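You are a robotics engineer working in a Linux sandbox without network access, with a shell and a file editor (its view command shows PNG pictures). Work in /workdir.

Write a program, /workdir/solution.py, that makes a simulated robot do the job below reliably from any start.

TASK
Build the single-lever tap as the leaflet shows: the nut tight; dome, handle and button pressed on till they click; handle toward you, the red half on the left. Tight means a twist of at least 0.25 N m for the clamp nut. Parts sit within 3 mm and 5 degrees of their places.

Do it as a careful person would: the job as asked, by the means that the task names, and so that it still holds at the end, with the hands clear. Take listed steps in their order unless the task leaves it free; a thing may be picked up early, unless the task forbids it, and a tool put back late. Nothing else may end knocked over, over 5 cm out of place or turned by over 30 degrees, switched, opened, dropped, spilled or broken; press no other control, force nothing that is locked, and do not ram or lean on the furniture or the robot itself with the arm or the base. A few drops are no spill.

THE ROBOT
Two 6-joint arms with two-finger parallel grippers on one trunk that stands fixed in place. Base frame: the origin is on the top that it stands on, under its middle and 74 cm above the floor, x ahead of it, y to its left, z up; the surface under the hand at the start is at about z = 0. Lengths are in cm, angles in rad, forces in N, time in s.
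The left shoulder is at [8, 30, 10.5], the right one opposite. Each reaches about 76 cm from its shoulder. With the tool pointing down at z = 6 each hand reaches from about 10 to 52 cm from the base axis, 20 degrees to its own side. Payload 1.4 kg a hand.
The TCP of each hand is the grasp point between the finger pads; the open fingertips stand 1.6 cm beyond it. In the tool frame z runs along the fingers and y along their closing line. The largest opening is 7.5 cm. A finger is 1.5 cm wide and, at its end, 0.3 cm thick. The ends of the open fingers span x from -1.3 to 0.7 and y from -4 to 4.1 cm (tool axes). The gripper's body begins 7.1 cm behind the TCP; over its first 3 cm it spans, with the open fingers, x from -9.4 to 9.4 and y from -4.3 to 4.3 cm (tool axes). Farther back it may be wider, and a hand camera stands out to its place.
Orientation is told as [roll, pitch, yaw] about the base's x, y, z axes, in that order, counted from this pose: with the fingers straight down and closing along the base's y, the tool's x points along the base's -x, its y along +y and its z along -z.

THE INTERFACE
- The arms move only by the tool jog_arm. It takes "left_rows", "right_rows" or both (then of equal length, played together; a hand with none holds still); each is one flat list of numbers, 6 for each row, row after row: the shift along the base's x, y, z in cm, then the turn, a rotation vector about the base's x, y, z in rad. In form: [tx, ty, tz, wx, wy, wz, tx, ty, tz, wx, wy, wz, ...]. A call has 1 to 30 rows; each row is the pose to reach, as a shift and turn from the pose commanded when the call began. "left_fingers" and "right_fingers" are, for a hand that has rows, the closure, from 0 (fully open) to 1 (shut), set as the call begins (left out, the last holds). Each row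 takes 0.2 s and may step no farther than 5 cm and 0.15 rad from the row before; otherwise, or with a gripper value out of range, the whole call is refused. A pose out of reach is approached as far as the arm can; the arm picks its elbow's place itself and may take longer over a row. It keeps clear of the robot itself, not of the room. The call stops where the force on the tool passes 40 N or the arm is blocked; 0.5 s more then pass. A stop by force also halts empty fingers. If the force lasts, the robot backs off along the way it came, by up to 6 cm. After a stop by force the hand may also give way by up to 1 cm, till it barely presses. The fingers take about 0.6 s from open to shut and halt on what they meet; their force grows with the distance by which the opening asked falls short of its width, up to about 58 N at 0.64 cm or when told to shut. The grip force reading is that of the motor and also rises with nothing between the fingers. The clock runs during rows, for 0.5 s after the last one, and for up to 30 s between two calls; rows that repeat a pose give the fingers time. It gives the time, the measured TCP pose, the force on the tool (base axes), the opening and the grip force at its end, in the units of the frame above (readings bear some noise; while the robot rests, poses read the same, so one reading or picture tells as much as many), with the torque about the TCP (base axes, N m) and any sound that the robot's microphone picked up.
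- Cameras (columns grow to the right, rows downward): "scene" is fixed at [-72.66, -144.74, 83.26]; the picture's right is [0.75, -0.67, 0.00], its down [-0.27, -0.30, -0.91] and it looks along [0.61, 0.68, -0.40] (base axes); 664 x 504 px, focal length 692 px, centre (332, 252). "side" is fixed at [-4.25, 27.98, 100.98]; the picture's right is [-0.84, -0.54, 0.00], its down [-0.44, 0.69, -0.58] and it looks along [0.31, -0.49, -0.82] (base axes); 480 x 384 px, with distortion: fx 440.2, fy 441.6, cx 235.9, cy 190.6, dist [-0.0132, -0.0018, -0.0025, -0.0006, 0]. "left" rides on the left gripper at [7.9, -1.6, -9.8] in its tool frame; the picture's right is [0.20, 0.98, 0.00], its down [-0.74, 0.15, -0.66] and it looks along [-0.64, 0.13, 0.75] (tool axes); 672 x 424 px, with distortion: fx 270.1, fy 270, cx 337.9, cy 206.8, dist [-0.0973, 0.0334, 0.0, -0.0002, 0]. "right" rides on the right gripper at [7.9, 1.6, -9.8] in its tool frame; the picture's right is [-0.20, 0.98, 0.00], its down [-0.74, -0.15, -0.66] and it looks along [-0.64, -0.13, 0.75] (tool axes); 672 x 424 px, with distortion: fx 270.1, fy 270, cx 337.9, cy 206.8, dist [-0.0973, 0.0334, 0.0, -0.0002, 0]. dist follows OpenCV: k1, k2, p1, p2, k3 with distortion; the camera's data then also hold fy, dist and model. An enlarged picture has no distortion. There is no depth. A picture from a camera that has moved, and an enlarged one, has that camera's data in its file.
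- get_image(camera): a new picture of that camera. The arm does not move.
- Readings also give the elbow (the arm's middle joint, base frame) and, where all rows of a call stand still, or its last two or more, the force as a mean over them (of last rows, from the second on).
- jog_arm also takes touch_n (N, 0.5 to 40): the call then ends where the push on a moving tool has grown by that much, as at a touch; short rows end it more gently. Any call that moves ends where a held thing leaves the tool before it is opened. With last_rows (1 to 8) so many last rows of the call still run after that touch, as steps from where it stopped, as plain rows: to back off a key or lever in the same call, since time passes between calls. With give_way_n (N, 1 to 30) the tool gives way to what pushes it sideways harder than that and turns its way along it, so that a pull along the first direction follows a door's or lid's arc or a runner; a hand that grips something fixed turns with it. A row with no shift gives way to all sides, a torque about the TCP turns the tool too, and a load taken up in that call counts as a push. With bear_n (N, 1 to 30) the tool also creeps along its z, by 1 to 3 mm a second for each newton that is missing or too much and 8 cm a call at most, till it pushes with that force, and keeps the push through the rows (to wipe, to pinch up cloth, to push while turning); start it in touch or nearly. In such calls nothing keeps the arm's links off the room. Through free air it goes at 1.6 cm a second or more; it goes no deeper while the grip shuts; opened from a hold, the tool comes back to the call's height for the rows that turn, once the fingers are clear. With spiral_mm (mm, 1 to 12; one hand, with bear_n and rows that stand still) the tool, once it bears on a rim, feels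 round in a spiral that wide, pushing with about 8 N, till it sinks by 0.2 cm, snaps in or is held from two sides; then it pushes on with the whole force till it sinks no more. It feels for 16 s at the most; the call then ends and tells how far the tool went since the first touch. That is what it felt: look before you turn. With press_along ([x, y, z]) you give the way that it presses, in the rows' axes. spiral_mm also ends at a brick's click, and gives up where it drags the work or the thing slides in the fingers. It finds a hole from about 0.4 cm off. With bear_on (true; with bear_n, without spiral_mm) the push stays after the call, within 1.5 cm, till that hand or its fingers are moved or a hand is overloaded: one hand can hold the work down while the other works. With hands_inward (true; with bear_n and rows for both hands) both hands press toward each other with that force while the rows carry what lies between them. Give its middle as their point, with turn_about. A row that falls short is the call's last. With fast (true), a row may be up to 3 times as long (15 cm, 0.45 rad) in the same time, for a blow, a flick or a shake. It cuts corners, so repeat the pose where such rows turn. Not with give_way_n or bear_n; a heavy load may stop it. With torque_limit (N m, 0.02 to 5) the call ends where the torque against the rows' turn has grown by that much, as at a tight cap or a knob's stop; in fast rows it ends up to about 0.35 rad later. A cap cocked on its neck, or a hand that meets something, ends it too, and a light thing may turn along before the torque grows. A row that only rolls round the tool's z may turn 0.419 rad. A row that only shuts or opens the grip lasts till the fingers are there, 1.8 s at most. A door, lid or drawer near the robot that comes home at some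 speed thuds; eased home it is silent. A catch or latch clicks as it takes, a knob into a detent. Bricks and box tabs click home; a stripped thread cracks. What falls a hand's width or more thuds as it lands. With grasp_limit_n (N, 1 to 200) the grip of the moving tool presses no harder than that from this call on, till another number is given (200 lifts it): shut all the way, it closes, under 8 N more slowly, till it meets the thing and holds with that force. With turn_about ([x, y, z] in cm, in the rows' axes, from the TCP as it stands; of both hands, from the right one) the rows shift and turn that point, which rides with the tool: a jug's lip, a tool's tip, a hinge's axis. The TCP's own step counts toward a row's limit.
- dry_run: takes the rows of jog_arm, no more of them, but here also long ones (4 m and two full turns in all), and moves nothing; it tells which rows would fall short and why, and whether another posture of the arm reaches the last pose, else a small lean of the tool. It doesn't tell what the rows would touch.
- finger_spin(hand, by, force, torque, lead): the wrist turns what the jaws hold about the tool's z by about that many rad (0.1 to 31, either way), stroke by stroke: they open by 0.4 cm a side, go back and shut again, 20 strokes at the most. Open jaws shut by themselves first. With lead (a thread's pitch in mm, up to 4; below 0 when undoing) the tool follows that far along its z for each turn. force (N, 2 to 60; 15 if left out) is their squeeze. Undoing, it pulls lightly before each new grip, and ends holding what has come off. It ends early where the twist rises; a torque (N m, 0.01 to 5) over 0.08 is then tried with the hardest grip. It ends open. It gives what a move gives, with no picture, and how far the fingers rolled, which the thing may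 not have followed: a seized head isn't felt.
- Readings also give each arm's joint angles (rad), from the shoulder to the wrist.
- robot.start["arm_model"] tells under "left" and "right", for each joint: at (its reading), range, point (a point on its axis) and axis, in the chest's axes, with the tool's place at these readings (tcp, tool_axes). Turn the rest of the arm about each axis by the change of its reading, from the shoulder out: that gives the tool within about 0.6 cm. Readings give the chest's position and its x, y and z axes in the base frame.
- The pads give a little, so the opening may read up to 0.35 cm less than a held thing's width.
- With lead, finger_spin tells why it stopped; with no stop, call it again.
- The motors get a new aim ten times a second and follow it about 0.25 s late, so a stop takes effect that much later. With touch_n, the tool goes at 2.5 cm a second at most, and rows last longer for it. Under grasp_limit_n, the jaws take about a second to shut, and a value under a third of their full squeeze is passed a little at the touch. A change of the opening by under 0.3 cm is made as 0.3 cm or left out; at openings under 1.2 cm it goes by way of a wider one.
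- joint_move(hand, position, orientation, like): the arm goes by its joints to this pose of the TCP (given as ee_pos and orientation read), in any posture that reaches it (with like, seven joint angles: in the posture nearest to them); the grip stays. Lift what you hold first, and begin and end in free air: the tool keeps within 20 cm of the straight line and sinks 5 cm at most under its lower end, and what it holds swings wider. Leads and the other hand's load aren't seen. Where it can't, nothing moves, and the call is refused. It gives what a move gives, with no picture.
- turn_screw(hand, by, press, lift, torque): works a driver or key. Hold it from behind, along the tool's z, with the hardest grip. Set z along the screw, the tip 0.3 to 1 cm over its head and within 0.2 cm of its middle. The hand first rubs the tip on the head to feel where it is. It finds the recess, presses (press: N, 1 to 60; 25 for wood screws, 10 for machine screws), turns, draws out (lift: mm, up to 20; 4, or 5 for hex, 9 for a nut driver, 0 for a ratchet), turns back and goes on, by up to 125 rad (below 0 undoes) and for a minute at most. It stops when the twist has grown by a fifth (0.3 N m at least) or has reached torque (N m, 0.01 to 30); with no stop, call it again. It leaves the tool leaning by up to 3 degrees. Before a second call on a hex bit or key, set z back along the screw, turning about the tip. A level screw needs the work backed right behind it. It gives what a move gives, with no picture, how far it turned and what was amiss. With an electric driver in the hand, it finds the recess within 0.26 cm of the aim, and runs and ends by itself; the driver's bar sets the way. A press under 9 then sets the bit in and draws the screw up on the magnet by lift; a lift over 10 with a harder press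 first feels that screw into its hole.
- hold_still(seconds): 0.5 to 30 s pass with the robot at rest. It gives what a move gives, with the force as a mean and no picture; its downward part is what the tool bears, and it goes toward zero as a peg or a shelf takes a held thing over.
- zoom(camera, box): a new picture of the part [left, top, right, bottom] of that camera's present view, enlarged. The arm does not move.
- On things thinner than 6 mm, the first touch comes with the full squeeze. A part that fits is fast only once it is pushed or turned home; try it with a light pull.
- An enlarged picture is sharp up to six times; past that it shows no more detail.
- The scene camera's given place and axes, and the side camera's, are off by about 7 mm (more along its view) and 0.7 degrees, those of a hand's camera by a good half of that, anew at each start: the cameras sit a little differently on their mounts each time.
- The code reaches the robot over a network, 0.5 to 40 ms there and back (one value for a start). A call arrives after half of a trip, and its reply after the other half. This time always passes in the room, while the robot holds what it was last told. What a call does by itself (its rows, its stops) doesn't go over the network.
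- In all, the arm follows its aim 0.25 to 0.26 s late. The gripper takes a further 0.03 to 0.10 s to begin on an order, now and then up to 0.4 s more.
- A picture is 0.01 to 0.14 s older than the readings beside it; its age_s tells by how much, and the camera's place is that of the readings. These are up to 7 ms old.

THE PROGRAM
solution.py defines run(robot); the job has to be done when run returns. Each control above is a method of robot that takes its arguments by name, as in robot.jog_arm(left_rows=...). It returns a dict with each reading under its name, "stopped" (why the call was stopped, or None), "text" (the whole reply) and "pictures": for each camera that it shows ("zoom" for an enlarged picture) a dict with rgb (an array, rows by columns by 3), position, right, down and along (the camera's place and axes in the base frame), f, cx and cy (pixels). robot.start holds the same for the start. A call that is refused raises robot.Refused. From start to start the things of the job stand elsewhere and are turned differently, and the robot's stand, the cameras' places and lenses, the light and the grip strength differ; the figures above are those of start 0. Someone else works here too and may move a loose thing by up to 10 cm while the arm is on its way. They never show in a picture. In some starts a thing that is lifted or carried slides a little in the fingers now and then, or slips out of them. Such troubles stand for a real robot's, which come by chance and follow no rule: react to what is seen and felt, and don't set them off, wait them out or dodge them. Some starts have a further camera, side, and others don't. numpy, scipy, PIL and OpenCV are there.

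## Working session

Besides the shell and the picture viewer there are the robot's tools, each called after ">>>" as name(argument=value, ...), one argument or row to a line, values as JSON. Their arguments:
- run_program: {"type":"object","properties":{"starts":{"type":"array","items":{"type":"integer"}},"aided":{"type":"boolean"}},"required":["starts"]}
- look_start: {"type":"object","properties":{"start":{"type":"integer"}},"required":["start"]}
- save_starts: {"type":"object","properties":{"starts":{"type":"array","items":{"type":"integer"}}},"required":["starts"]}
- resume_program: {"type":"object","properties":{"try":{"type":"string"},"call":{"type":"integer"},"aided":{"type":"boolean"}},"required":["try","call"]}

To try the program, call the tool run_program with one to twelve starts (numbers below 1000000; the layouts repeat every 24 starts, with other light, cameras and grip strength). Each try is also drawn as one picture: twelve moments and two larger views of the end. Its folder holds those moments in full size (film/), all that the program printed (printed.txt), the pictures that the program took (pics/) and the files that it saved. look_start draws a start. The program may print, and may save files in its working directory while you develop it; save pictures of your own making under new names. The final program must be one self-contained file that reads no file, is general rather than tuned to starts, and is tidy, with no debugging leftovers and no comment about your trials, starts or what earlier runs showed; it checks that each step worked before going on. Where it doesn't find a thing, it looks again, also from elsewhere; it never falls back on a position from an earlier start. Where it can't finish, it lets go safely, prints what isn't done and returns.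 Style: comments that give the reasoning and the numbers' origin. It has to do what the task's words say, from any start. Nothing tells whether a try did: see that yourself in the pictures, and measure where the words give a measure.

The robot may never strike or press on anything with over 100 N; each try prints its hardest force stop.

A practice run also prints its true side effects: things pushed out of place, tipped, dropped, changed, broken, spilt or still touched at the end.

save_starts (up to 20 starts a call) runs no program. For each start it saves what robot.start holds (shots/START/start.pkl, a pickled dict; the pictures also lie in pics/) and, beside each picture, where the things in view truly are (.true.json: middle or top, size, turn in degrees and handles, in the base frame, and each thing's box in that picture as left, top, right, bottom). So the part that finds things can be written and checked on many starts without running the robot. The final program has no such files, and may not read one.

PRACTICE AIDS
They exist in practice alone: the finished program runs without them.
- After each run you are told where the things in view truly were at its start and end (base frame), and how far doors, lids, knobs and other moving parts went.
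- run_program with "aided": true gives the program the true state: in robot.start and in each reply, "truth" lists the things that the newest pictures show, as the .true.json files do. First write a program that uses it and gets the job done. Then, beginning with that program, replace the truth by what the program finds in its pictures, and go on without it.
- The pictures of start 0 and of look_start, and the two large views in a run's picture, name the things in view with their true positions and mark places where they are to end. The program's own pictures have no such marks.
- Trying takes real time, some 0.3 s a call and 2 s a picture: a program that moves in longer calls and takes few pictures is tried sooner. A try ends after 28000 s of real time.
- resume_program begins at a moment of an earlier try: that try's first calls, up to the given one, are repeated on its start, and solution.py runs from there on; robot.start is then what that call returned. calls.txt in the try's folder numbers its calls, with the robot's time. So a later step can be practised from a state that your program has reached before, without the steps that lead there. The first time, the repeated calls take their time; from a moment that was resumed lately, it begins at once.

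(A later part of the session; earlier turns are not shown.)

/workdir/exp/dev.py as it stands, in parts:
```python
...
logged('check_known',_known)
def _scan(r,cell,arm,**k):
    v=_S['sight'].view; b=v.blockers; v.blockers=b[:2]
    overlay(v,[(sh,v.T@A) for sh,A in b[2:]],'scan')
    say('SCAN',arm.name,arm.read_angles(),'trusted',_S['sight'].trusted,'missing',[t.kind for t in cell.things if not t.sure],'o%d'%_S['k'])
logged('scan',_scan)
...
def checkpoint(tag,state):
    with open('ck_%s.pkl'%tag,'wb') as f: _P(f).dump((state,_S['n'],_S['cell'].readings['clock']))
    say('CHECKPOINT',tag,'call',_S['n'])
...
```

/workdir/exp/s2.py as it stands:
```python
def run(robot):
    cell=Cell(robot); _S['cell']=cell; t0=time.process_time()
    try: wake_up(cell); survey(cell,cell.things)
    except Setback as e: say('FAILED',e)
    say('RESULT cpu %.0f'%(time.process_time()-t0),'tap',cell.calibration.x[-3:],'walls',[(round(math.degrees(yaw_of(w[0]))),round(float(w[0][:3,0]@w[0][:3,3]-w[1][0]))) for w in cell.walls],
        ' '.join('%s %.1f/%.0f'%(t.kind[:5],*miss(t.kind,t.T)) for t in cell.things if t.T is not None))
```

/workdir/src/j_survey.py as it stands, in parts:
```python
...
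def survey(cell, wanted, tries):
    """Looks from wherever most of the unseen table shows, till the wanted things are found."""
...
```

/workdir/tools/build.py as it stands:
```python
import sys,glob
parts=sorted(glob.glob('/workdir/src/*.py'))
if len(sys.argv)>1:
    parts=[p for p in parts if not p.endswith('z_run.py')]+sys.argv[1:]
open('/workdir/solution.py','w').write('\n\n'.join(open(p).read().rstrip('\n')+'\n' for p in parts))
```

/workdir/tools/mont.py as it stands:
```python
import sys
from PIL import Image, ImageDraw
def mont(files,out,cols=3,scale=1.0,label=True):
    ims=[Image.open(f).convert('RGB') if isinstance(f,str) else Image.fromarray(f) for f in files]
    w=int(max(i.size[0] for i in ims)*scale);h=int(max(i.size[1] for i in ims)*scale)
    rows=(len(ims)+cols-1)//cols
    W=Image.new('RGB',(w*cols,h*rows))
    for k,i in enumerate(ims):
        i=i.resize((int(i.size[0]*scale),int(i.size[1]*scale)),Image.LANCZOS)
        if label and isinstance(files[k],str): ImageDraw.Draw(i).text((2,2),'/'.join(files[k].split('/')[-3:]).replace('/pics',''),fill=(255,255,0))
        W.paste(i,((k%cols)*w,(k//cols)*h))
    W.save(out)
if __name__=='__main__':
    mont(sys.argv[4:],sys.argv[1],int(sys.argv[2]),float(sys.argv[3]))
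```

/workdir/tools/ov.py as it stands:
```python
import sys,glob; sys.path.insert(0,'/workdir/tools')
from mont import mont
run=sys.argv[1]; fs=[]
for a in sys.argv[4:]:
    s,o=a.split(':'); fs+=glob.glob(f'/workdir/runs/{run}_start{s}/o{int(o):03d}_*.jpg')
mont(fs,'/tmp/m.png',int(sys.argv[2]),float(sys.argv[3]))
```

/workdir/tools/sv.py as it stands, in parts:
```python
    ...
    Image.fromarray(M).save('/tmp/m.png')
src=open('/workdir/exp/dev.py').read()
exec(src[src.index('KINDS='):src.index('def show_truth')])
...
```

```bash
cd /workdir; python - <<'EOF'
s=open('exp/dev.py').read()
s=s.replace("'trusted',_S['sight'].trusted,","")
s=s.replace("def _scan(r,cell,arm,**k):","def _scan(r,cell,arm,*a,**k):")
open('exp/dev.py','w').write(s)
s=open('exp/s2.py').read()
s=s.replace("survey(cell,cell.things)","survey(cell,cell.things,12)").replace("_S['cell']=cell;","_S['cell']=cell; _S['robot']=robot;")
s+="    checkpoint('survey',dict(cell=cell))\n"
open('exp/s2.py','w').write(s)
EOF
python tools/build.py exp/dev.py exp/s2.py; ls runs/013_start9 | head -20; grep -v "fit " runs/013_start9/out.txt | cut -c1-220 | head -60
```

```text
calls.txt
ck_tight.pkl
film
film.png
out.txt
pics
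printed.txt
solution.py
[248 444s] turn 0.8 [-0.1  -0.12  0.08 -0.56 -0.44  0.84] Wz -0.82 [0.14, 0.31, 0.06]
[249 446s] turn 0.6 [-0.04 -0.22  0.03 -0.37 -0.28  1.21] Wz -0.56 [-0.31, -0.4, 0.08]
[250 447s] turn 0.4 [-0.1  -0.17  0.01 -0.51 -0.14  0.74] Wz -0.32 [-0.37, -0.2, 0.07]
[251 448s] turn 0.2 [-0.16 -0.12  0.   -0.36 -0.21  0.77] Wz -0.35 [-0.51, -0.15, 0.06]
[252 449s] turn 0.0 [-0.15 -0.12 -0.01 -0.42  0.01  0.77] Wz -0.23 [-0.22, -0.06, 0.08]
[253 450s] turn -0.2 [-0.17 -0.09 -0.02 -0.32  0.22  0.13] Wz -0.06 [0.01, 0.22, 0.07]
[254 451s] turn -0.4 [-0.18 -0.08 -0.03 -0.16  0.5   0.28] Wz -0.08 [0.21, 0.02, 0.05]
[255 452s] turn -0.6 [-0.19 -0.03 -0.02  0.02  0.61  0.33] Wz -0.12 [-0.01, 0.43, 0.09]
[256 454s] turn -0.8 [-0.18  0.03 -0.04  0.13  0.66  0.51] Wz -0.25 [0.04, 0.47, 0.01]
[257 455s] turn -1.0 [-0.19  0.05 -0.08  0.31  0.66  0.14] Wz -0.15 [-0.16, -0.2, 0.07]
[258 456s] turn -1.2 [-0.16  0.09 -0.06  0.41  0.3  -0.02] Wz 0.02 [-0.17, -0.34, 0.04]
[259 457s] turn -1.4 [-0.13  0.12 -0.08  0.68  0.32 -0.29] Wz 0.16 [-0.13, -0.38, 0.08]
[260 458s] turn -1.6 [-0.1   0.17 -0.05  0.76  0.18  0.41] Wz -0.03 [0.14, 0.47, 0.02]
[261 458s]    TRUE clamp nut [36.4, 19.4, 10.6] yaw -75.0 tilt 0 [9.3, 11.9]
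[265 469s] op 4.62
[266 470s] turn 1.4 [ 0.05 -0.13  0.23 -0.24 -1.09  0.06] Wz -1.07 [0.25, 0.5, 0.06]
[267 471s] turn 1.2 [ 0.03 -0.18  0.21 -0.3  -1.02 -0.09] Wz -0.92 [0.06, 0.16, 0.09]
[268 472s] turn 1.0 [ 0.02 -0.24  0.2  -0.55 -0.97  0.74] Wz -1.09 [-0.22, 0.0, 0.03]
[269 474s] turn 0.8 [-0.02 -0.25  0.19 -0.9  -0.7   0.12] Wz -0.60 [-0.18, -0.01, 0.07]
[270 475s] turn 0.6 [-0.07 -0.26  0.2  -0.95 -0.51  0.32] Wz -0.51 [-0.2, -0.19, 0.07]
[271 476s] turn 0.4 [-0.11 -0.23  0.17 -0.81 -0.34  0.29] Wz -0.37 [-0.09, -0.12, 0.13]
[272 477s] turn 0.2 [-0.14 -0.18  0.17 -0.85 -0.26  0.73] Wz -0.41 [-0.22, -0.1, 0.02]
[273 478s] turn 0.0 [-0.17 -0.16  0.18 -0.81 -0.05  0.22] Wz -0.20 [-0.11, -0.13, 0.06]
[274 479s] turn -0.2 [-0.2  -0.16  0.15 -0.75  0.01  0.2 ] Wz -0.15 [0.1, -0.14, 0.01]
[275 481s] turn -0.4 [-0.24 -0.06  0.15 -0.66  0.56  0.06] Wz -0.14 [0.05, 0.12, 0.11]
[276 482s] turn -0.6 [-0.22 -0.04  0.13 -0.4   0.96 -0.19] Wz -0.12 [0.3, -0.05, 0.08]
[277 483s] turn -0.8 [-0.22  0.02  0.12 -0.21  0.84  0.42] Wz -0.29 [0.03, 0.19, 0.04]
[278 484s] turn -1.0 [-0.21  0.05  0.14 -0.17  0.74 -0.26] Wz -0.11 [0.07, -0.48, 0.04]
[279 485s] turn -1.2 [-0.17  0.1   0.08  0.32  0.64 -0.09] Wz -0.05 [-0.02, -0.49, 0.03]
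[280 486s] turn -1.4 [-0.16  0.13  0.08  0.38  0.54 -0.39] Wz 0.08 [-0.25, -0.91, 0.12]
[281 488s] turn -1.6 [-0.1   0.19  0.09  0.85  0.58  0.06] Wz 0.03 [0.11, -0.04, 0.02]
[282 488s]    TRUE clamp nut [36.4, 19.4, 10.5] yaw 101.0 tilt 0 [9.2, 11.8]
[286 498s] op 4.62
[287 499s] turn 1.4 [ 0.1  -0.2   0.23 -0.39 -1.1   1.35] Wz -1.47 [-0.26, -0.85, 0.03]
[288 500s] turn 1.2 [ 0.01 -0.21  0.24 -0.67 -0.98  0.18] Wz -1.02 [0.23, 0.58, 0.1]
[289 502s] turn 1.0 [-0.05 -0.21  0.21 -0.79 -0.89  0.58] Wz -1.07 [-0.44, -0.61, 0.07]
[290 503s] turn 0.8 [-0.08 -0.28  0.22 -1.07 -0.68  0.18] Wz -0.69 [0.24, 0.36, 0.09]
[291 504s] turn 0.6 [-0.08 -0.29  0.21 -0.92 -0.41  0.39] Wz -0.49 [0.05, 0.1, -0.04]
[292 505s] turn 0.4 [-0.12 -0.28  0.18 -0.91 -0.29  0.52] Wz -0.41 [0.03, -0.11, 0.07]
[293 506s] turn 0.2 [-0.18 -0.25  0.19 -0.89 -0.04  0.28] Wz -0.25 [0.13, -0.03, 0.08]
[294 507s] turn 0.0 [-0.22 -0.2   0.22 -0.96  0.33  0.24] Wz -0.16 [0.14, -0.18, 0.09]
[295 509s] turn -0.2 [-0.28 -0.12  0.16 -0.86  0.53  0.05] Wz -0.13 [0.15, -0.25, 0.09]
[296 510s] turn -0.4 [-0.29 -0.12  0.14 -0.58  0.7  -0.04] Wz -0.07 [0.36, -0.35, 0.08]
[297 511s] turn -0.6 [-0.32 -0.04  0.17 -0.33  0.9   1.25] Wz -0.40 [0.41, -0.38, 0.23]
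[298 512s] turn -0.8 [-0.36  0.03  0.13  0.51  0.94  3.56] Wz -0.85 [0.32, -0.36, 0.64]
[298 512s] CHECKPOINT tight call 298
[299 513s] turn -0.83 [-0.37  0.05  0.12  0.6   0.67  4.1 ] Wz -0.91 [0.19, 0.12, 0.65]
[300 513s]    TRUE clamp nut [36.4, 19.4, 10.5] yaw -32.0 tilt 0 [9.2, 11.8]
[301 514s] turn -0.86 [-0.37  0.06  0.11  0.66  0.77  4.4 ] Wz -1.03 [0.18, 0.14, 0.73]
[302 515s] turn -0.89 [-0.38  0.07  0.11  0.92  0.77  4.45] Wz -0.98 [0.32, 0.04, 0.82]
[303 516s] turn -0.92 [-0.4   0.08  0.09  1.01  0.78  4.95] Wz -1.11 [0.49, -0.53, 0.93]
[304 516s]    TRUE clamp nut [36.4, 19.4, 10.5] yaw -36.0 tilt 0 [9.2, 11.8]
[305 517s] turn -0.95 [-0.39  0.1   0.09  1.13  0.49  5.3 ] Wz -1.10 [0.39, -0.05, 0.9]
[306 518s] turn -0.98 [-0.41  0.11  0.1   1.16  0.69  5.96] Wz -1.36 [0.25, 0.26, 1.0]
[307 519s] turn -1.01 [-0.42  0.14  0.09  1.27  0.4   5.68] Wz -1.17 [0.35, -0.07, 1.02]
[308 519s]    TRUE clamp nut [36.4, 19.4, 10.5] yaw -38.0 tilt 0 [9.2, 11.8]
[309 520s] turn -1.04 [-0.45  0.16  0.09  1.38  0.64  6.16] Wz -1.38 [0.36, 0.1, 1.1]
[310 521s] turn -1.07 [-0.51  0.21  0.1   1.56  0.95  5.49] Wz -1.29 [0.29, 0.03, 1.0]
[311 522s] turn -1.1 [-0.56  0.28  0.09  2.02  0.81  4.78] Wz -0.87 [0.16, 0.01, 0.84]
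[312 522s]    TRUE clamp nut [36.4, 19.4, 10.5] yaw -40.0 tilt 0 [9.2, 11.8]
```

>>> run_program(
  starts=[0,4,5,8,12,14,15,17,18,19,20,21],
)

```text
start 0: the program ran to its end; ended at 21 s after 28 calls; force stops 0; side effects: none; picture: runs/018_start0/film.png
truly, at the start (base frame, cm): base ring middle [28.4, -24.1, 0.6], turned -95.0 degrees; glide ring middle [18.0, 5.1, 1.8], turned -12.0 degrees; tap spout middle [48.3, 15.0, 2.0], turned 94.0 degrees; glide ring middle [16.1, -3.7, 1.8], turned -12.0 degrees; tap cartridge middle [57.5, -49.3, 3.0], turned 61.0 degrees; clamp nut middle [22.6, -35.9, 1.3], turned -31.0 degrees; dome cover middle [25.8, -64.2, 1.8], turned 6.0 degrees; tap handle middle [27.0, -46.1, 1.7], turned 131.0 degrees; red and blue button middle [41.3, -34.2, 0.5], turned -99.0 degrees; single-lever tap leaflet middle [60.0, -20.2, 13.3], turned -88.0 degrees; peg board middle [41.2, 4.9, 2.9], turned -96.0 degrees; ribbed board middle [17.0, 0.7, 0.8], turned -102.0 degrees
truly, at the end (base frame, cm): base ring middle [28.4, -24.1, 0.6], turned -95.0 degrees; glide ring middle [18.0, 5.1, 1.8], turned -12.0 degrees; tap spout middle [48.3, 15.0, 2.0], turned 94.0 degrees; glide ring middle [16.1, -3.7, 1.8], turned -12.0 degrees; tap cartridge middle [57.5, -49.3, 3.0], turned 61.0 degrees; clamp nut middle [22.6, -35.9, 1.3], turned -31.0 degrees; dome cover middle [25.8, -64.2, 1.8], turned 6.0 degrees; tap handle middle [27.0, -46.1, 1.7], turned 131.0 degrees; red and blue button middle [41.3, -34.2, 0.5], turned -99.0 degrees; ribbed board middle [17.0, 0.7, 0.8], turned -102.0 degrees; peg board middle [41.2, 4.9, 2.9], turned -96.0 degrees; single-lever tap leaflet middle [60.0, -20.2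, 13.3], turned -88.0 degrees

start 4: the program ran to its end; ended at 24 s after 35 calls; force stops 0; side effects: none; picture: runs/018_start4/film.png
truly, at the start (base frame, cm): base ring middle [41.0, 35.4, 0.6], turned -45.0 degrees; glide ring middle [46.5, 56.2, 1.8], turned -31.0 degrees; tap spout middle [40.4, 33.7, 2.3], turned 143.0 degrees; glide ring middle [41.8, 48.4, 1.8], turned -31.0 degrees; tap cartridge middle [49.2, 19.5, 3.0], turned 69.0 degrees; clamp nut middle [19.5, 12.8, 1.3], turned -163.0 degrees; dome cover middle [26.1, -1.1, 1.8], turned 112.0 degrees; tap handle middle [42.1, 10.0, 1.7], turned -43.0 degrees; red and blue button middle [32.2, 10.1, 0.5], turned -65.0 degrees; peg board middle [62.6, 35.7, 2.9], turned -135.0 degrees; ribbed board middle [44.1, 52.3, 0.8], turned -121.0 degrees; single-lever tap leaflet middle [50.9, -5.2, 13.3], turned -136.0 degrees
truly, at the end (base frame, cm): base ring middle [41.0, 35.4, 0.6], turned -45.0 degrees; glide ring middle [46.5, 56.2, 1.8], turned -31.0 degrees; tap spout middle [40.4, 33.7, 2.3], turned 143.0 degrees; glide ring middle [41.8, 48.4, 1.8], turned -31.0 degrees; tap cartridge middle [49.2, 19.5, 3.0], turned 69.0 degrees; clamp nut middle [19.5, 12.8, 1.3], turned -163.0 degrees; dome cover middle [26.1, -1.1, 1.8], turned 112.0 degrees; tap handle middle [42.1, 10.0, 1.7], turned -43.0 degrees; red and blue button middle [32.2, 10.1, 0.5], turned -65.0 degrees; ribbed board middle [44.1, 52.3, 0.8], turned -121.0 degrees; single-lever tap leaflet middle [50.9, -5.2, 13.3], turned -136.0 degrees; peg board middle [62.6, 35.7, 2.9], turned -135.0 degrees

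start 5: the program ran to its end; ended at 38 s after 54 calls; force stops 0; side effects: none; picture: runs/018_start5/film.png
truly, at the start (base frame, cm): base ring middle [25.4, -7.8, 0.6], turned -132.0 degrees; glide ring middle [18.1, 22.8, 1.8], turned -8.0 degrees; tap spout middle [55.9, 37.5, 2.0], turned 167.0 degrees; glide ring middle [16.8, 13.9, 1.8], turned -8.0 degrees; tap cartridge middle [37.3, -36.0, 3.0], turned 142.0 degrees; clamp nut middle [32.6, -22.1, 1.3], turned -57.0 degrees; dome cover middle [44.7, -20.9, 1.8], turned -33.0 degrees; tap handle middle [48.5, 5.2, 1.7], turned -58.0 degrees; red and blue button middle [31.3, -15.9, 0.5], turned -98.0 degrees; peg board middle [50.2, 25.4, 2.9], turned -90.0 degrees; ribbed board middle [17.5, 18.4, 0.8], turned -98.0 degrees; single-lever tap leaflet middle [66.4, -7.6, 13.3], turned -91.0 degrees
truly, at the end (base frame, cm): base ring middle [25.4, -7.8, 0.6], turned -132.0 degrees; glide ring middle [18.1, 22.8, 1.8], turned -8.0 degrees; tap spout middle [55.9, 37.5, 2.0], turned 167.0 degrees; glide ring middle [16.8, 13.9, 1.8], turned -8.0 degrees; tap cartridge middle [37.3, -36.0, 3.0], turned 142.0 degrees; clamp nut middle [32.6, -22.1, 1.3], turned -57.0 degrees; dome cover middle [44.7, -20.9, 1.8], turned -33.0 degrees; tap handle middle [48.5, 5.2, 1.7], turned -58.0 degrees; red and blue button middle [31.3, -15.9, 0.5], turned -98.0 degrees; ribbed board middle [17.5, 18.4, 0.8], turned -98.0 degrees; peg board middle [50.2, 25.4, 2.9], turned -90.0 degrees

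start 8: the program ran to its end; ended at 26 s after 38 calls; force stops 0; side effects: none; picture: runs/018_start8/film.png
truly, at the start (base frame, cm): base ring middle [52.1, 20.3, 0.6], turned 135.0 degrees; glide ring middle [38.5, 51.0, 1.8], turned -16.0 degrees; tap spout middle [65.6, 30.3, 2.6], turned -61.0 degrees; glide ring middle [36.0, 42.4, 1.8], turned -16.0 degrees; tap cartridge middle [25.8, 5.4, 3.0], turned 69.0 degrees; clamp nut middle [43.3, 14.4, 1.3], turned 148.0 degrees; dome cover middle [15.8, 13.6, 1.8], turned 6.0 degrees; tap handle middle [38.5, 30.3, 1.7], turned -41.0 degrees; red and blue button middle [18.1, -7.2, 0.5], turned -168.0 degrees; ribbed board middle [37.3, 46.7, 0.8], turned -106.0 degrees; peg board middle [65.7, 34.7, 2.9], turned -128.0 degrees; single-lever tap leaflet middle [54.0, -1.5, 13.3], turned -136.0 degrees
truly, at the end (base frame, cm): base ring middle [52.1, 20.3, 0.6], turned 135.0 degrees; glide ring middle [38.5, 51.0, 1.8], turned -16.0 degrees; tap spout middle [65.6, 30.3, 2.6], turned -61.0 degrees; glide ring middle [36.0, 42.4, 1.8], turned -16.0 degrees; tap cartridge middle [25.8, 5.4, 3.0], turned 69.0 degrees; clamp nut middle [43.3, 14.4, 1.3], turned 148.0 degrees; dome cover middle [15.8, 13.6, 1.8], turned 6.0 degrees; tap handle middle [38.5, 30.3, 1.7], turned -41.0 degrees; red and blue button middle [18.1, -7.2, 0.5], turned -168.0 degrees; ribbed board middle [37.3, 46.7, 0.8], turned -106.0 degrees; single-lever tap leaflet middle [54.0, -1.5, 13.3], turned -136.0 degrees

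start 12: the program ran to its end; ended at 17 s after 25 calls; force stops 0; side effects: none; picture: runs/018_start12/film.png
truly, at the start (base frame, cm): base ring middle [38.6, 9.8, 0.6], turned 22.0 degrees; glide ring middle [56.9, 45.9, 1.8], turned -54.0 degrees; tap spout middle [33.5, 27.9, 2.2], turned 151.0 degrees; glide ring middle [49.6, 40.5, 1.8], turned -54.0 degrees; tap cartridge middle [46.7, 11.5, 3.0], turned -134.0 degrees; clamp nut middle [22.8, -1.8, 1.3], turned -147.0 degrees; dome cover middle [9.9, -7.2, 1.8], turned -45.0 degrees; tap handle middle [16.4, 15.4, 1.7], turned -69.0 degrees; red and blue button middle [11.6, 3.0, 0.5], turned 157.0 degrees; ribbed board middle [53.2, 43.2, 0.8], turned -144.0 degrees; peg board middle [62.6, 35.7, 2.9], turned -135.0 degrees; single-lever tap leaflet middle [64.1, 5.6, 13.3], turned -135.0 degrees
truly, at the end (base frame, cm): base ring middle [38.6, 9.8, 0.6], turned 22.0 degrees; glide ring middle [56.9, 45.9, 1.8], turned -54.0 degrees; tap spout middle [33.5, 27.9, 2.2], turned 151.0 degrees; glide ring middle [49.6, 40.5, 1.8], turned -54.0 degrees; tap cartridge middle [46.7, 11.5, 3.0], turned -134.0 degrees; clamp nut middle [22.8, -1.8, 1.3], turned -147.0 degrees; dome cover middle [9.9, -7.2, 1.8], turned -45.0 degrees; tap handle middle [16.4, 15.4, 1.7], turned -69.0 degrees; red and blue button middle [11.6, 3.0, 0.5], turned 157.0 degrees

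start 14: the program ran to its end; ended at 29 s after 38 calls; force stops 0; side effects: none; picture: runs/018_start14/film.png
truly, at the start (base frame, cm): base ring middle [20.5, -16.8, 0.6], turned 155.0 degrees; glide ring middle [14.6, 18.8, 1.8], turned -31.0 degrees; tap spout middle [40.6, 25.7, 2.6], turned -132.0 degrees; glide ring middle [10.0, 11.0, 1.8], turned -31.0 degrees; tap cartridge middle [24.1, -37.1, 3.0], turned 39.0 degrees; clamp nut middle [45.6, -14.6, 1.3], turned 21.0 degrees; dome cover middle [37.9, -28.2, 1.8], turned 165.0 degrees; tap handle middle [54.0, -38.6, 1.7], turned 100.0 degrees; red and blue button middle [43.6, -45.4, 0.5], turned 15.0 degrees; peg board middle [39.5, 22.3, 2.9], turned -60.0 degrees; single-lever tap leaflet middle [61.4, -8.5, 13.3], turned -91.0 degrees; ribbed board middle [12.3, 14.9, 0.8], turned -121.0 degrees
truly, at the end (base frame, cm): base ring middle [20.5, -16.8, 0.6], turned 155.0 degrees; glide ring middle [14.6, 18.8, 1.8], turned -31.0 degrees; tap spout middle [40.6, 25.7, 2.6], turned -132.0 degrees; glide ring middle [10.0, 11.0, 1.8], turned -31.0 degrees; tap cartridge middle [24.1, -37.1, 3.0], turned 39.0 degrees; clamp nut middle [45.6, -14.6, 1.3], turned 21.0 degrees; dome cover middle [37.9, -28.2, 1.8], turned 165.0 degrees; tap handle middle [54.0, -38.6, 1.7], turned 100.0 degrees; red and blue button middle [43.6, -45.4, 0.5], turned 15.0 degrees; ribbed board middle [12.3, 14.9, 0.8], turned -121.0 degrees; peg board middle [39.5, 22.3, 2.9], turned -60.0 degrees

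start 15: the program ran to its end; ended at 45 s after 50 calls; force stops 0; side effects: none; picture: runs/018_start15/film.png
truly, at the start (base frame, cm): base ring middle [29.9, -1.9, 0.6], turned 94.0 degrees; glide ring middle [15.5, 13.4, 1.8], turned 12.0 degrees; tap spout middle [46.7, 30.6, 2.5], turned 93.0 degrees; glide ring middle [17.3, 4.6, 1.8], turned 12.0 degrees; tap cartridge middle [26.0, -22.3, 3.0], turned -49.0 degrees; clamp nut middle [51.4, -16.3, 1.3], turned 8.0 degrees; dome cover middle [34.6, -27.2, 1.8], turned -119.0 degrees; tap handle middle [16.1, -38.5, 1.7], turned -23.0 degrees; red and blue button middle [19.0, -55.3, 0.5], turned -176.0 degrees; peg board middle [41.3, 19.8, 2.9], turned -98.0 degrees; single-lever tap leaflet middle [66.2, -18.7, 13.3], turned -91.0 degrees; ribbed board middle [16.4, 9.0, 0.8], turned -78.0 degrees
truly, at the end (base frame, cm): base ring middle [29.9, -1.9, 0.6], turned 94.0 degrees; glide ring middle [15.5, 13.4, 1.8], turned 12.0 degrees; tap spout middle [46.7, 30.6, 2.5], turned 93.0 degrees; glide ring middle [17.3, 4.6, 1.8], turned 12.0 degrees; tap cartridge middle [26.0, -22.3, 3.0], turned -49.0 degrees; clamp nut middle [51.4, -16.3, 1.3], turned 8.0 degrees; dome cover middle [34.6, -27.2, 1.8], turned -119.0 degrees; tap handle middle [16.1, -38.5, 1.7], turned -23.0 degrees; red and blue button middle [19.0, -55.3, 0.5], turned -176.0 degrees; peg board middle [41.3, 19.8, 2.9], turned -98.0 degrees; ribbed board middle [16.4, 9.0, 0.8], turned -78.0 degrees

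start 17: the program ran to its end; ended at 39 s after 39 calls; force stops 0; side effects: none; picture: runs/018_start17/film.png
truly, at the start (base frame, cm): base ring middle [51.2, 24.4, 0.6], turned -110.0 degrees; glide ring middle [49.2, 45.7, 1.8], turned -43.0 degrees; tap spout middle [29.3, 28.2, 2.6], turned -70.0 degrees; glide ring middle [43.1, 39.1, 1.8], turned -43.0 degrees; tap cartridge middle [28.4, 8.8, 3.0], turned -135.0 degrees; clamp nut middle [-4.9, 16.0, 1.3], turned 157.0 degrees; dome cover middle [8.4, -10.8, 1.8], turned 177.0 degrees; tap handle middle [38.8, 11.1, 1.7], turned -156.0 degrees; red and blue button middle [13.2, -4.9, 0.5], turned -178.0 degrees; ribbed board middle [46.2, 42.4, 0.8], turned -133.0 degrees; peg board middle [62.6, 35.7, 2.9], turned -135.0 degrees; single-lever tap leaflet middle [50.9, -3.1, 13.3], turned -130.0 degrees
truly, at the end (base frame, cm): base ring middle [51.2, 24.4, 0.6], turned -110.0 degrees; glide ring middle [49.2, 45.7, 1.8], turned -43.0 degrees; tap spout middle [29.3, 28.2, 2.6], turned -70.0 degrees; glide ring middle [43.1, 39.1, 1.8], turned -43.0 degrees; tap cartridge middle [28.4, 8.8, 3.0], turned -135.0 degrees; clamp nut middle [-4.9, 16.0, 1.3], turned 157.0 degrees; dome cover middle [8.4, -10.8, 1.8], turned 177.0 degrees; tap handle middle [38.8, 11.1, 1.7], turned -156.0 degrees; red and blue button middle [13.2, -4.9, 0.5], turned -178.0 degrees; ribbed board middle [46.2, 42.4, 0.8], turned -133.0 degrees

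start 18: the program ran to its end; ended at 48 s after 63 calls; force stops 0; side effects: none; picture: runs/018_start18/film.png
truly, at the start (base frame, cm): base ring middle [43.5, -16.3, 0.6], turned -155.0 degrees; glide ring middle [71.4, 8.9, 1.8], turned -81.0 degrees; tap spout middle [42.8, 5.3, 2.6], turned -66.0 degrees; glide ring middle [62.6, 7.5, 1.8], turned -81.0 degrees; tap cartridge middle [29.5, -5.0, 3.0], turned -20.0 degrees; clamp nut middle [33.9, -17.8, 1.3], turned 102.0 degrees; dome cover middle [23.7, 5.5, 1.8], turned -140.0 degrees; tap handle middle [22.9, -18.3, 1.7], turned 158.0 degrees; red and blue button middle [18.2, 16.0, 0.5], turned -83.0 degrees; single-lever tap leaflet middle [46.1, -36.1, 13.3], turned 180.0 degrees; ribbed board middle [67.0, 8.2, 0.8], turned -171.0 degrees; peg board middle [74.5, -14.0, 2.9], turned -180.0 degrees
truly, at the end (base frame, cm): base ring middle [43.5, -16.3, 0.6], turned -155.0 degrees; glide ring middle [71.4, 8.9, 1.8], turned -81.0 degrees; tap spout middle [42.8, 5.3, 2.6], turned -66.0 degrees; glide ring middle [62.6, 7.5, 1.8], turned -81.0 degrees; tap cartridge middle [29.5, -5.0, 3.0], turned -20.0 degrees; clamp nut middle [33.9, -17.8, 1.3], turned 102.0 degrees; dome cover middle [23.7, 5.5, 1.8], turned -140.0 degrees; tap handle middle [22.9, -18.3, 1.7], turned 158.0 degrees; red and blue button middle [18.2, 16.0, 0.5], turned -83.0 degrees

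start 19: the program ran to its end; ended at 19 s after 29 calls; force stops 0; side effects: none; picture: runs/018_start19/film.png
truly, at the start (base frame, cm): base ring middle [26.4, 27.2, 0.6], turned 165.0 degrees; glide ring middle [28.7, 49.3, 1.8], turned -35.0 degrees; tap spout middle [17.9, 12.3, 2.6], turned -52.0 degrees; glide ring middle [23.5, 41.9, 1.8], turned -35.0 degrees; tap cartridge middle [20.5, -2.5, 3.0], turned 179.0 degrees; clamp nut middle [44.8, -5.6, 1.3], turned -108.0 degrees; dome cover middle [56.0, -16.6, 1.8], turned -126.0 degrees; tap handle middle [44.9, 16.4, 1.7], turned 177.0 degrees; red and blue button middle [29.9, -5.5, 0.5], turned 91.0 degrees; peg board middle [44.0, 44.5, 2.9], turned -90.0 degrees; ribbed board middle [26.1, 45.6, 0.8], turned -125.0 degrees; single-lever tap leaflet middle [64.0, 14.2, 13.3], turned -91.0 degrees
truly, at the end (base frame, cm): base ring middle [26.4, 27.2, 0.6], turned 165.0 degrees; glide ring middle [28.7, 49.3, 1.8], turned -35.0 degrees; tap spout middle [17.9, 12.3, 2.6], turned -52.0 degrees; glide ring middle [23.5, 41.9, 1.8], turned -35.0 degrees; tap cartridge middle [20.5, -2.5, 3.0], turned 179.0 degrees; clamp nut middle [44.8, -5.6, 1.3], turned -108.0 degrees; dome cover middle [56.0, -16.6, 1.8], turned -126.0 degrees; tap handle middle [44.9, 16.4, 1.7], turned 177.0 degrees; red and blue button middle [29.9, -5.5, 0.5], turned 91.0 degrees; ribbed board middle [26.1, 45.6, 0.8], turned -125.0 degrees; peg board middle [44.0, 44.5, 2.9], turned -90.0 degrees

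start 20: the program ran to its end; ended at 46 s after 48 calls; force stops 0; side effects: none; picture: runs/018_start20/film.png
truly, at the start (base frame, cm): base ring middle [24.3, 27.9, 0.6], turned 141.0 degrees; glide ring middle [45.3, 50.4, 1.8], turned -41.0 degrees; tap spout middle [60.3, 34.5, 5.8], turned 163.0 degrees; glide ring middle [39.5, 43.5, 1.8], turned -41.0 degrees; tap cartridge middle [19.5, -0.1, 3.0], turned 35.0 degrees; clamp nut middle [19.7, 20.1, 1.3], turned 139.0 degrees; dome cover middle [4.4, 10.3, 1.8], turned 47.0 degrees; tap handle middle [30.7, 2.0, 1.7], turned 0.0 degrees; red and blue button middle [25.2, 8.7, 0.5], turned 155.0 degrees; ribbed board middle [42.4, 46.9, 0.8], turned -131.0 degrees; peg board middle [60.0, 33.4, 2.9], turned -107.0 degrees; single-lever tap leaflet middle [55.3, -0.2, 13.3], turned -135.0 degrees
truly, at the end (base frame, cm): base ring middle [24.3, 27.9, 0.6], turned 141.0 degrees; glide ring middle [45.3, 50.4, 1.8], turned -41.0 degrees; tap spout middle [60.3, 34.5, 5.8], turned 163.0 degrees; glide ring middle [39.5, 43.5, 1.8], turned -41.0 degrees; tap cartridge middle [19.5, -0.1, 3.0], turned 35.0 degrees; clamp nut middle [19.7, 20.1, 1.3], turned 139.0 degrees; dome cover middle [4.4, 10.3, 1.8], turned 47.0 degrees; tap handle middle [30.7, 2.0, 1.7], turned 0.0 degrees; red and blue button middle [25.2, 8.7, 0.5], turned 155.0 degrees; ribbed board middle [42.4, 46.9, 0.8], turned -131.0 degrees

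start 21: the program ran to its end; ended at 19 s after 38 calls; force stops 0; side effects: none; picture: runs/018_start21/film.png
truly, at the start (base frame, cm): base ring middle [25.0, 11.7, 0.6], turned 87.0 degrees; glide ring middle [21.7, 36.4, 1.8], turned -9.0 degrees; tap spout middle [46.6, 7.9, 2.6], turned -18.0 degrees; glide ring middle [20.2, 27.5, 1.8], turned -9.0 degrees; tap cartridge middle [28.0, 19.2, 3.0], turned -83.0 degrees; clamp nut middle [54.8, -26.0, 1.3], turned 172.0 degrees; dome cover middle [41.3, -20.5, 1.8], turned 167.0 degrees; tap handle middle [52.3, 27.2, 1.7], turned -179.0 degrees; red and blue button middle [22.4, 18.6, 0.5], turned -16.0 degrees; peg board middle [44.0, 44.5, 2.9], turned -90.0 degrees; ribbed board middle [21.0, 32.0, 0.8], turned -99.0 degrees; single-lever tap leaflet middle [65.9, 14.5, 13.3], turned -90.0 degrees
truly, at the end (base frame, cm): base ring middle [25.0, 11.7, 0.6], turned 87.0 degrees; glide ring middle [21.7, 36.4, 1.8], turned -9.0 degrees; tap spout middle [46.6, 7.9, 2.6], turned -18.0 degrees; glide ring middle [20.2, 27.5, 1.8], turned -9.0 degrees; tap cartridge middle [28.0, 19.2, 3.0], turned -83.0 degrees; clamp nut middle [54.8, -26.0, 1.3], turned 172.0 degrees; dome cover middle [41.3, -20.5, 1.8], turned 167.0 degrees; tap handle middle [52.3, 27.2, 1.7], turned -179.0 degrees; red and blue button middle [22.4, 18.6, 0.5], turned -16.0 degrees; ribbed board middle [21.0, 32.0, 0.8], turned -99.0 degrees; peg board middle [44.0, 44.5, 2.9], turned -90.0 degrees
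```

```bash
cd /workdir; for s in 0 4 5 8 12 14 15 17 18 19 20 21; do echo $s $(grep -h "RESULT\|FAILED" runs/018_start$s/out.txt | cut -c1-400) scans $(grep -c SCAN runs/018_start$s/out.txt); done; tail -30 runs/013_start9/solution.py | cut -c1-220; grep -h "EX q" runs/018_start{0,4,5,8,12,14,15}/out.txt | grep spout | cut -c1-200
```

```text
0 [28 20s] RESULT cpu 8 tap [ 36.93 -25.37 3.15] walls [(-179, -170)] base 0.1/-177 glide 0.5/101 spout 1.1/0 cartr 0.5/-3 nut 0.1/115 dome 0.4/84 handl 0.2/-0 butto 0.2/1 peg b 0.5/1 ribbe 1.5/178 leafl 0.3/1 glide 1.5/104 scans 5
4 [35 23s] RESULT cpu 10 tap [36.08 19.62 2.37] walls [(136, -151)] base 0.6/136 glide 0.7/121 spout 0.7/-1 cartr 0.6/16 nut 2.6/-109 dome 2.6/-22 handl 0.3/2 butto 0.3/1 peg b 0.5/1 ribbe 0.7/-179 leafl 0.5/0 glide 0.9/121 scans 6
5 [54 37s] RESULT cpu 17 tap [36.99 -5.8 3.12] walls [(179, -177)] base 0.2/-139 glide 0.4/98 spout 0.9/-0 cartr 0.8/-0 nut 0.5/149 dome 0.6/125 handl 0.6/2 butto 0.4/-1 peg b 0.9/-1 ribbe 0.4/179 leafl 0.8/-1 glide 0.6/98 scans 10
8 [38 24s] RESULT cpu 13 tap [37.37 19.66 2.37] walls [(136, -151)] base 1.1/-44 glide 0.7/105 spout 1.3/0 cartr 1.0/-6 nut 1.0/-56 dome 0.9/83 handl 0.8/2 butto 1.2/1 peg b 1.1/1 ribbe 0.6/-180 leafl 1.2/2 glide 0.6/107 scans 6
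12 [25 16s] RESULT cpu 8 tap [35.48 19.61 2.37] walls [(136, -151)] base 0.9/68 glide 1.3/144 spout 0.7/3 cartr 0.8/1 nut 0.7/-124 dome 0.8/137 handl 1.1/1 butto 0.9/1 peg b 1.1/1 ribbe 1.3/-179 leafl 0.7/1 glide 1.2/143 scans 4
14 [38 29s] RESULT cpu 11 tap [ 32.02 -10.56 3.13] walls [(179, -172)] base 0.1/-67 glide 0.2/121 spout 1.2/2 cartr 0.4/4 nut 0.2/71 dome 0.3/-73 handl 0.4/-1 butto 0.4/-1 peg b 0.7/-2 ribbe 1.6/-180 leafl 0.6/-0 glide 0.2/121 scans 8
15 [50 45s] RESULT cpu 14 tap [ 35.36 -15.38 -0.01] walls [] base 0.5/-5 glide 1.4/77 spout 1.3/-2 cartr 1.6/-2 nut 1.5/81 dome 2.0/-151 handl 2.0/-1 butto 2.3/-1 peg b 1.0/-1 ribbe 1.3/179 glide 1.4/77 scans 14
17 [39 39s] RESULT cpu 12 tap [37.51 19.63 2.37] walls [(136, -152)] base 1.2/-159 glide 1.1/134 spout 3.6/6 cartr 1.3/0 nut 1.1/-66 dome 1.0/-85 handl 1.2/-0 butto 1.1/-0 peg b 1.2/0 ribbe 1.0/-180 leafl 1.7/2 glide 1.0/132 scans 12
18 [63 48s] RESULT cpu 18 tap [43.44 -7.74 1.55] walls [] base 1.4/-114 glide 1.3/171 spout 0.6/-0 cartr 0.8/-2 nut 1.4/-13 dome 0.7/-129 handl 1.3/-2 butto 0.6/-3 peg b 1.5/-1 ribbe 2.8/180 glide 1.4/171 scans 14
19 [29 18s] RESULT cpu 9 tap [37.52 14.44 3.14] walls [(180, -175)] base 0.5/-74 glide 0.8/127 spout 0.7/1 cartr 0.4/-0 nut 1.6/-158 dome 0.6/-142 handl 0.6/-0 butto 0.3/-0 peg b 0.8/-0 ribbe 0.7/179 leafl 0.9/0 glide 0.7/126 scans 4
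20 [48 46s] RESULT cpu 16 tap [35.22 20.46 2.39] walls [(137, -149)] base 1.6/-54 glide 2.5/129 spout 1.9/-2 cartr 1.1/1 nut 1.3/-54 handl 1.2/3 butto 1.1/2 peg b 2.3/1 ribbe 2.4/-178 leafl 1.0/3 glide 2.3/130 scans 14
21 [38 18s] RESULT cpu 10 tap [38.06 14.66 3.15] walls [(-180, -178)] base 1.0/2 glide 1.1/98 spout 1.6/3 cartr 1.3/1 nut 0.9/-83 dome 0.9/-75 handl 1.0/-4 butto 1.0/0 peg b 1.3/0 ribbe 1.0/180 leafl 2.4/1 glide 1.1/98 scans 4
            checkpoint('nut',dict(cell=cell,plan=plan)); return
        z=put(cell,thing,seat,plan)
        release(cell,arm,thing,plan,z)
        if i>=2: portraits(cell,arm)


def run(robot):
    st=resumed(robot); cell=_S['cell']=st['cell']; cell.readings=robot.start; plan=st['plan']; arm=plan.arm; _S['n']=247
    z=9.52; t=1.0; arm.aim=arm.kin.forward(arm.angles(at(cell,arm,plan,z,t)))
    done=False
    for stroke in range(5):
        lo=-1.6
        while t>lo+.01:
            to=max(t-.2,lo); arm.run([arm.angles(at(cell,arm,plan,z,u),3) for u in np.linspace(t,to,4)[1:]]); t=to
            P=inv(cell.tap)@arm.true_pose()@arm.in_hand; d=gap(P,inv(cell.tap)@goal(cell,plan,z,t))
            say('turn',round(t,2),g6(d),'Wz %.2f'%arm.wrench()[5],arm.reading('wrist_torque'))
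            if d[5]>.035: done=True; break
        if done: break
        arm.look(); show_truth('nut')
        arm.set_opening(5.8)
        arm.run([arm.angles(at(cell,arm,plan,z,u)) for u in np.linspace(t,1.6,12)[1:]]); t=1.6
        arm.set_opening(0); say('op',arm.opening)
    checkpoint('tight',dict(cell=cell,plan=plan,t=t,z=z))
    for k in range(14):
        to=t-.03; arm.run([arm.angles(at(cell,arm,plan,z,to),3)]*2); t=to
        P=inv(cell.tap)@arm.true_pose()@arm.in_hand; d=gap(P,inv(cell.tap)@goal(cell,plan,z,t))
        say('turn',round(t,2),g6(d),'Wz %.2f'%arm.wrench()[5],arm.reading('wrist_torque'))
        if k%3==0: arm.look(); show_truth('nut')
    arm.set_opening(6.2)
    arm.line(shifted(arm.true_pose(),6*UP))
[6 6s]    fit spout score 0.79 n 243 surprise 0 [-0.26 -0.04 -0.08  0.79 -2.45  0.59] col 0.88 share 1.00 EX q 0.85 range 41 off 1.0 yaw 0 o3
[7 6s]    fit spout score 0.47 n 246 surprise 1 [ 0.5  -1.29 -0.04 -2.47  2.34 -1.02] col 0.79 share 1.00 EX q 0.51 range 43 off 1.0 yaw -63 o4
[9 6s]    fit spout score 0.76 n 235 surprise 0 [-0.42  0.14 -0.17  0.4   0.33  0.52] col 0.72 share 0.94 EX q 0.78 range 34 off 0.6 yaw -2 o6
[10 6s]    fit spout score 0.37 n 277 surprise 0 [ 0.16 -0.09 -0.02 -1.67 -1.36  0.61] col 0.65 share 0.88 EX q 0.36 range 35 off 1.3 yaw -77 o7
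[10 6s]    fit spout score 0.39 n 258 surprise 4 [2.12 0.69 0.78 1.61 1.26 1.54] col 0.65 share 1.00 EX q 0.37 range 52 off 58.1 yaw -88 o7
[11 6s]    fit spout score 0.47 n 262 surprise 3 [2.29 1.42 0.33 1.   1.46 1.78] col 0.61 share 1.00 EX q 0.43 range 54 off 55.2 yaw -64 o8
[22 14s]    fit spout score 0.49 n 196 surprise 1 [ 0.33 -0.18  0.03 -3.14 -2.57 -0.8 ] col 0.55 share 0.90 EX q 0.44 range 75 off 14.8 yaw -85 o18
[23 14s]    fit spout score 0.49 n 278 surprise 2 [-1.89  1.21 -0.21 -2.94  1.95  2.26] col 0.54 share 0.99 EX q 0.43 range 73 off 9.4 yaw -85 o19
[32 19s]    fit spout score 0.74 n 246 surprise 3 [ 0.24 -0.25 -1.18 -7.12  3.49  0.26] col 0.60 share 1.00 EX q 0.68 range 56 off 2.5 yaw -0 o27
[33 19s]    fit spout score 0.40 n 149 surprise 3 [ 2.61  0.86  2.33  2.48 -0.98 -1.05] col 0.49 share 1.00 EX q 0.31 range 49 off 8.5 yaw -62 o28
[37 22s]    fit spout score 0.70 n 274 surprise 1 [ 0.03 -0.12 -0.79 -3.9   4.42 -1.14] col 0.57 share 1.00 EX q 0.64 range 55 off 2.1 yaw -2 o31
[38 22s]    fit spout score 0.38 n 172 surprise 4 [ 2.12 -0.09  2.43 -1.73 -0.28  0.65] col 0.53 share 0.99 EX q 0.33 range 46 off 7.5 yaw -65 o32
[45 29s]    fit spout score 0.52 n 126 surprise 14 [ 4.04 -0.4   1.73  0.58 -0.5  -0.99] col 0.51 share 1.00 EX q 0.39 range 54 off 13.3 yaw -65 o37
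[46 29s]    fit spout score 0.84 n 227 surprise 1 [ 0.89  0.05 -0.41 -0.11 -1.81 -0.83] col 0.61 share 1.00 EX q 0.80 range 56 off 0.8 yaw -0 o38
[8 6s]    fit spout score 0.39 n 163 surprise 0 [ 0.07 -0.03  0.06 -0.98  2.31 -0.51] col 0.75 share 1.00 EX q 0.41 range 58 off 7.9 yaw -59 o5
[9 6s]    fit spout score 0.49 n 131 surprise 2 [-0.78 -2.03 -0.42 -1.37  0.77 -0.22] col 0.65 share 0.87 EX q 0.47 range 63 off 5.6 yaw -81 o6
[27 17s]    fit spout score 0.63 n 132 surprise 1 [ 0.23 -0.03  0.04 -2.9   0.19  2.16] col 0.61 share 0.75 EX q 0.60 range 62 off 11.2 yaw -63 o22
[28 17s]    fit spout score 0.51 n 86 surprise 5 [ 2.8   0.01  0.69 -3.17  2.47 -0.43] col 0.61 share 0.78 EX q 0.46 range 60 off 10.2 yaw -64 o23
[32 20s]    fit spout score 0.55 n 94 surprise 3 [-0.62  2.74 -0.24 -0.18  0.76  2.46] col 0.55 share 0.54 EX q 0.34 range 57 off 6.2 yaw -60 o26
[33 20s]    fit spout score 0.85 n 274 surprise 1 [ 0.19  0.02 -0.18 -0.99 -1.08 -4.21] col 0.75 share 0.91 EX q 0.65 range 67 off 1.4 yaw 0 o27
[36 24s]    fit spout score 0.48 n 155 surprise 0 [ 0.1   0.02  0.1  -0.06  0.69  0.01] col 0.75 share 0.92 EX q 0.51 range 65 off 13.8 yaw 1 o29
[37 24s]    fit spout score 0.42 n 147 surprise 9 [ 3.16  0.    1.17 -3.66  2.09  1.46] col 0.80 share 0.93 EX q 0.42 range 61 off 10.4 yaw -59 o30
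[7 6s]    fit spout score 0.73 n 225 surprise 3 [-0.54 -0.12  0.28 -6.76  0.01 -0.79] col 0.63 share 0.89 EX q 0.70 range 41 off 1.1 yaw -0 o4
[8 6s]    fit spout score 0.53 n 209 surprise 1 [ 0.13  0.45 -0.37 -3.67 -0.44 -0.86] col 0.55 share 0.78 EX q 0.47 range 44 off 22.6 yaw -96 o5
[7 6s]    fit spout score 0.86 n 202 surprise 3 [-1.57 -0.26  0.82 -3.82  0.34 -1.61] col 0.74 share 0.78 EX q 0.88 range 46 off 1.2 yaw 2 o4
[8 6s]    fit spout score 0.34 n 306 surprise 1 [-0.    0.34 -0.16  3.74  1.16  2.51] col 0.67 share 0.91 EX q 0.33 range 37 off 1.0 yaw -86 o5
[5 6s]    fit spout score 0.78 n 207 surprise 5 [ 0.59  0.29 -0.79  6.15 -4.41  3.81] col 0.72 share 0.84 EX q 0.79 range 42 off 1.8 yaw -2 o2
[6 6s]    fit spout score 0.44 n 253 surprise 3 [-2.18 -0.59 -0.46  1.28  3.8  -1.74] col 0.80 share 1.00 EX q 0.46 range 52 off 29.5 yaw -61 o3
```

```bash
cd /workdir; for s in 15 18; do grep -h "leaflet\|SCAN" runs/018_start$s/out.txt | cut -c1-190; done | head -70
```

```text
[10 6s] SCAN left [ 0.   -0.4   1.74  1.5   1.57 -0.  ] missing ['glide ring', 'cartridge', 'nut', 'dome', 'handle', 'button', 'ribbed board', 'leaflet', 'glide ring'] o8
[19 6s] SCAN right [ 0.01 -0.4   1.74  1.51  1.57  0.  ] missing ['glide ring', 'handle', 'ribbed board', 'leaflet', 'glide ring'] o17
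[23 13s] SCAN right [ 0.3  -0.41  1.76  1.49  1.57  0.01] missing ['glide ring', 'handle', 'ribbed board', 'leaflet', 'glide ring'] o20
[29 16s] SCAN right [ 0.9  -0.24  1.83  1.52  1.57  0.  ] missing ['handle', 'leaflet'] o25
[32 20s] SCAN right [ 0.31 -0.24  1.85  1.53  1.57  0.  ] missing ['leaflet'] o27
[34 22s] SCAN left [ 0.   -0.4   1.76  1.49  1.57  0.  ] missing ['leaflet'] o28
[36 24s] SCAN right [ 0.   -0.24  1.84  1.53  1.57 -0.01] missing ['leaflet'] o29
[38 28s] SCAN right [ 1.2  -0.23  1.83  1.52  1.57  0.  ] missing ['leaflet'] o30
[40 30s] SCAN right [ 1.5  -0.24  1.83  1.51  1.57  0.01] missing ['leaflet'] o31
[42 33s] SCAN left [-0.29 -0.24  1.83  1.53  1.58  0.  ] missing ['leaflet'] o32
[44 36s] SCAN right [ 2.4  -0.24  1.84  1.5   1.57 -0.  ] missing ['leaflet'] o33
[46 40s] SCAN right [ 1.2  -0.41  1.77  1.49  1.57 -0.01] missing ['leaflet'] o34
[48 43s] SCAN right [ 0.9  -0.41  1.77  1.49  1.57 -0.  ] missing ['leaflet'] o35
[50 45s] SCAN left [-0.6  -0.24  1.83  1.53  1.57  0.  ] missing ['leaflet'] o36
[12 6s] SCAN left [ 0.01 -0.4   1.74  1.51  1.57  0.  ] missing ['base ring', 'cartridge', 'nut', 'dome', 'handle', 'button', 'peg board', 'ribbed board', 'leaflet', 'glide ring'] o10
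[13 6s]    offers leaflet ['0.46/0.76 off 36']
[14 6s]    fit leaflet score 0.51 n 81 surprise 0 [-0.31 -0.21  0.    0.02  0.   -0.48] col 0.75 share 0.34 EX q 0.49 range 64 off 36.1 yaw 68 o11
[20 6s] SCAN right [ 0.21 -0.4   1.74  1.51  1.57  0.01] missing ['dome', 'button', 'peg board', 'ribbed board', 'leaflet', 'glide ring'] o18
[25 13s] SCAN right [ 0.3  -0.41  1.76  1.49  1.57 -0.  ] missing ['button', 'peg board', 'ribbed board', 'leaflet', 'glide ring'] o22
[31 16s] SCAN right [ 0.9  -0.41  1.77  1.48  1.57  0.  ] missing ['button', 'peg board', 'ribbed board', 'leaflet', 'glide ring'] o27
[36 19s] SCAN left [ 0.   -0.41  1.76  1.49  1.57 -0.  ] missing ['button', 'peg board', 'ribbed board', 'leaflet', 'glide ring'] o31
[40 22s] SCAN right [ 0.9  -0.24  1.83  1.52  1.57 -0.  ] missing ['button', 'peg board', 'ribbed board', 'leaflet', 'glide ring'] o34
[44 26s] SCAN right [ 0.   -0.41  1.77  1.49  1.57 -0.01] missing ['button', 'ribbed board', 'leaflet', 'glide ring'] o37
[46 29s] SCAN right [ 0.59 -0.41  1.77  1.48  1.57  0.  ] missing ['button', 'ribbed board', 'leaflet', 'glide ring'] o38
[48 32s] SCAN right [ 0.   -0.24  1.83  1.52  1.57 -0.  ] missing ['button', 'ribbed board', 'leaflet', 'glide ring'] o39
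[53 35s] SCAN left [-0.29 -0.41  1.77  1.48  1.58  0.  ] missing ['button', 'ribbed board', 'leaflet', 'glide ring'] o43
[56 40s] SCAN right [ 1.5  -0.24  1.83  1.53  1.57  0.  ] missing ['button', 'ribbed board', 'leaflet', 'glide ring'] o45
[59 43s] SCAN right [ 2.4  -0.25  1.83  1.53  1.57 -0.  ] missing ['ribbed board', 'leaflet', 'glide ring'] o47
[61 46s] SCAN left [-0.6  -0.24  1.83  1.53  1.57 -0.  ] missing ['ribbed board', 'leaflet', 'glide ring'] o48
[63 48s] SCAN right [ 2.4  -0.41  1.77  1.49  1.57  0.  ] missing ['ribbed board', 'leaflet', 'glide ring'] o49
```

```bash
cd /workdir; python tools/ov.py 018 3 0.7 15:8 15:17 15:20 15:29 15:28 18:18 18:22 18:11 18:37
```

```text
(no output)
```

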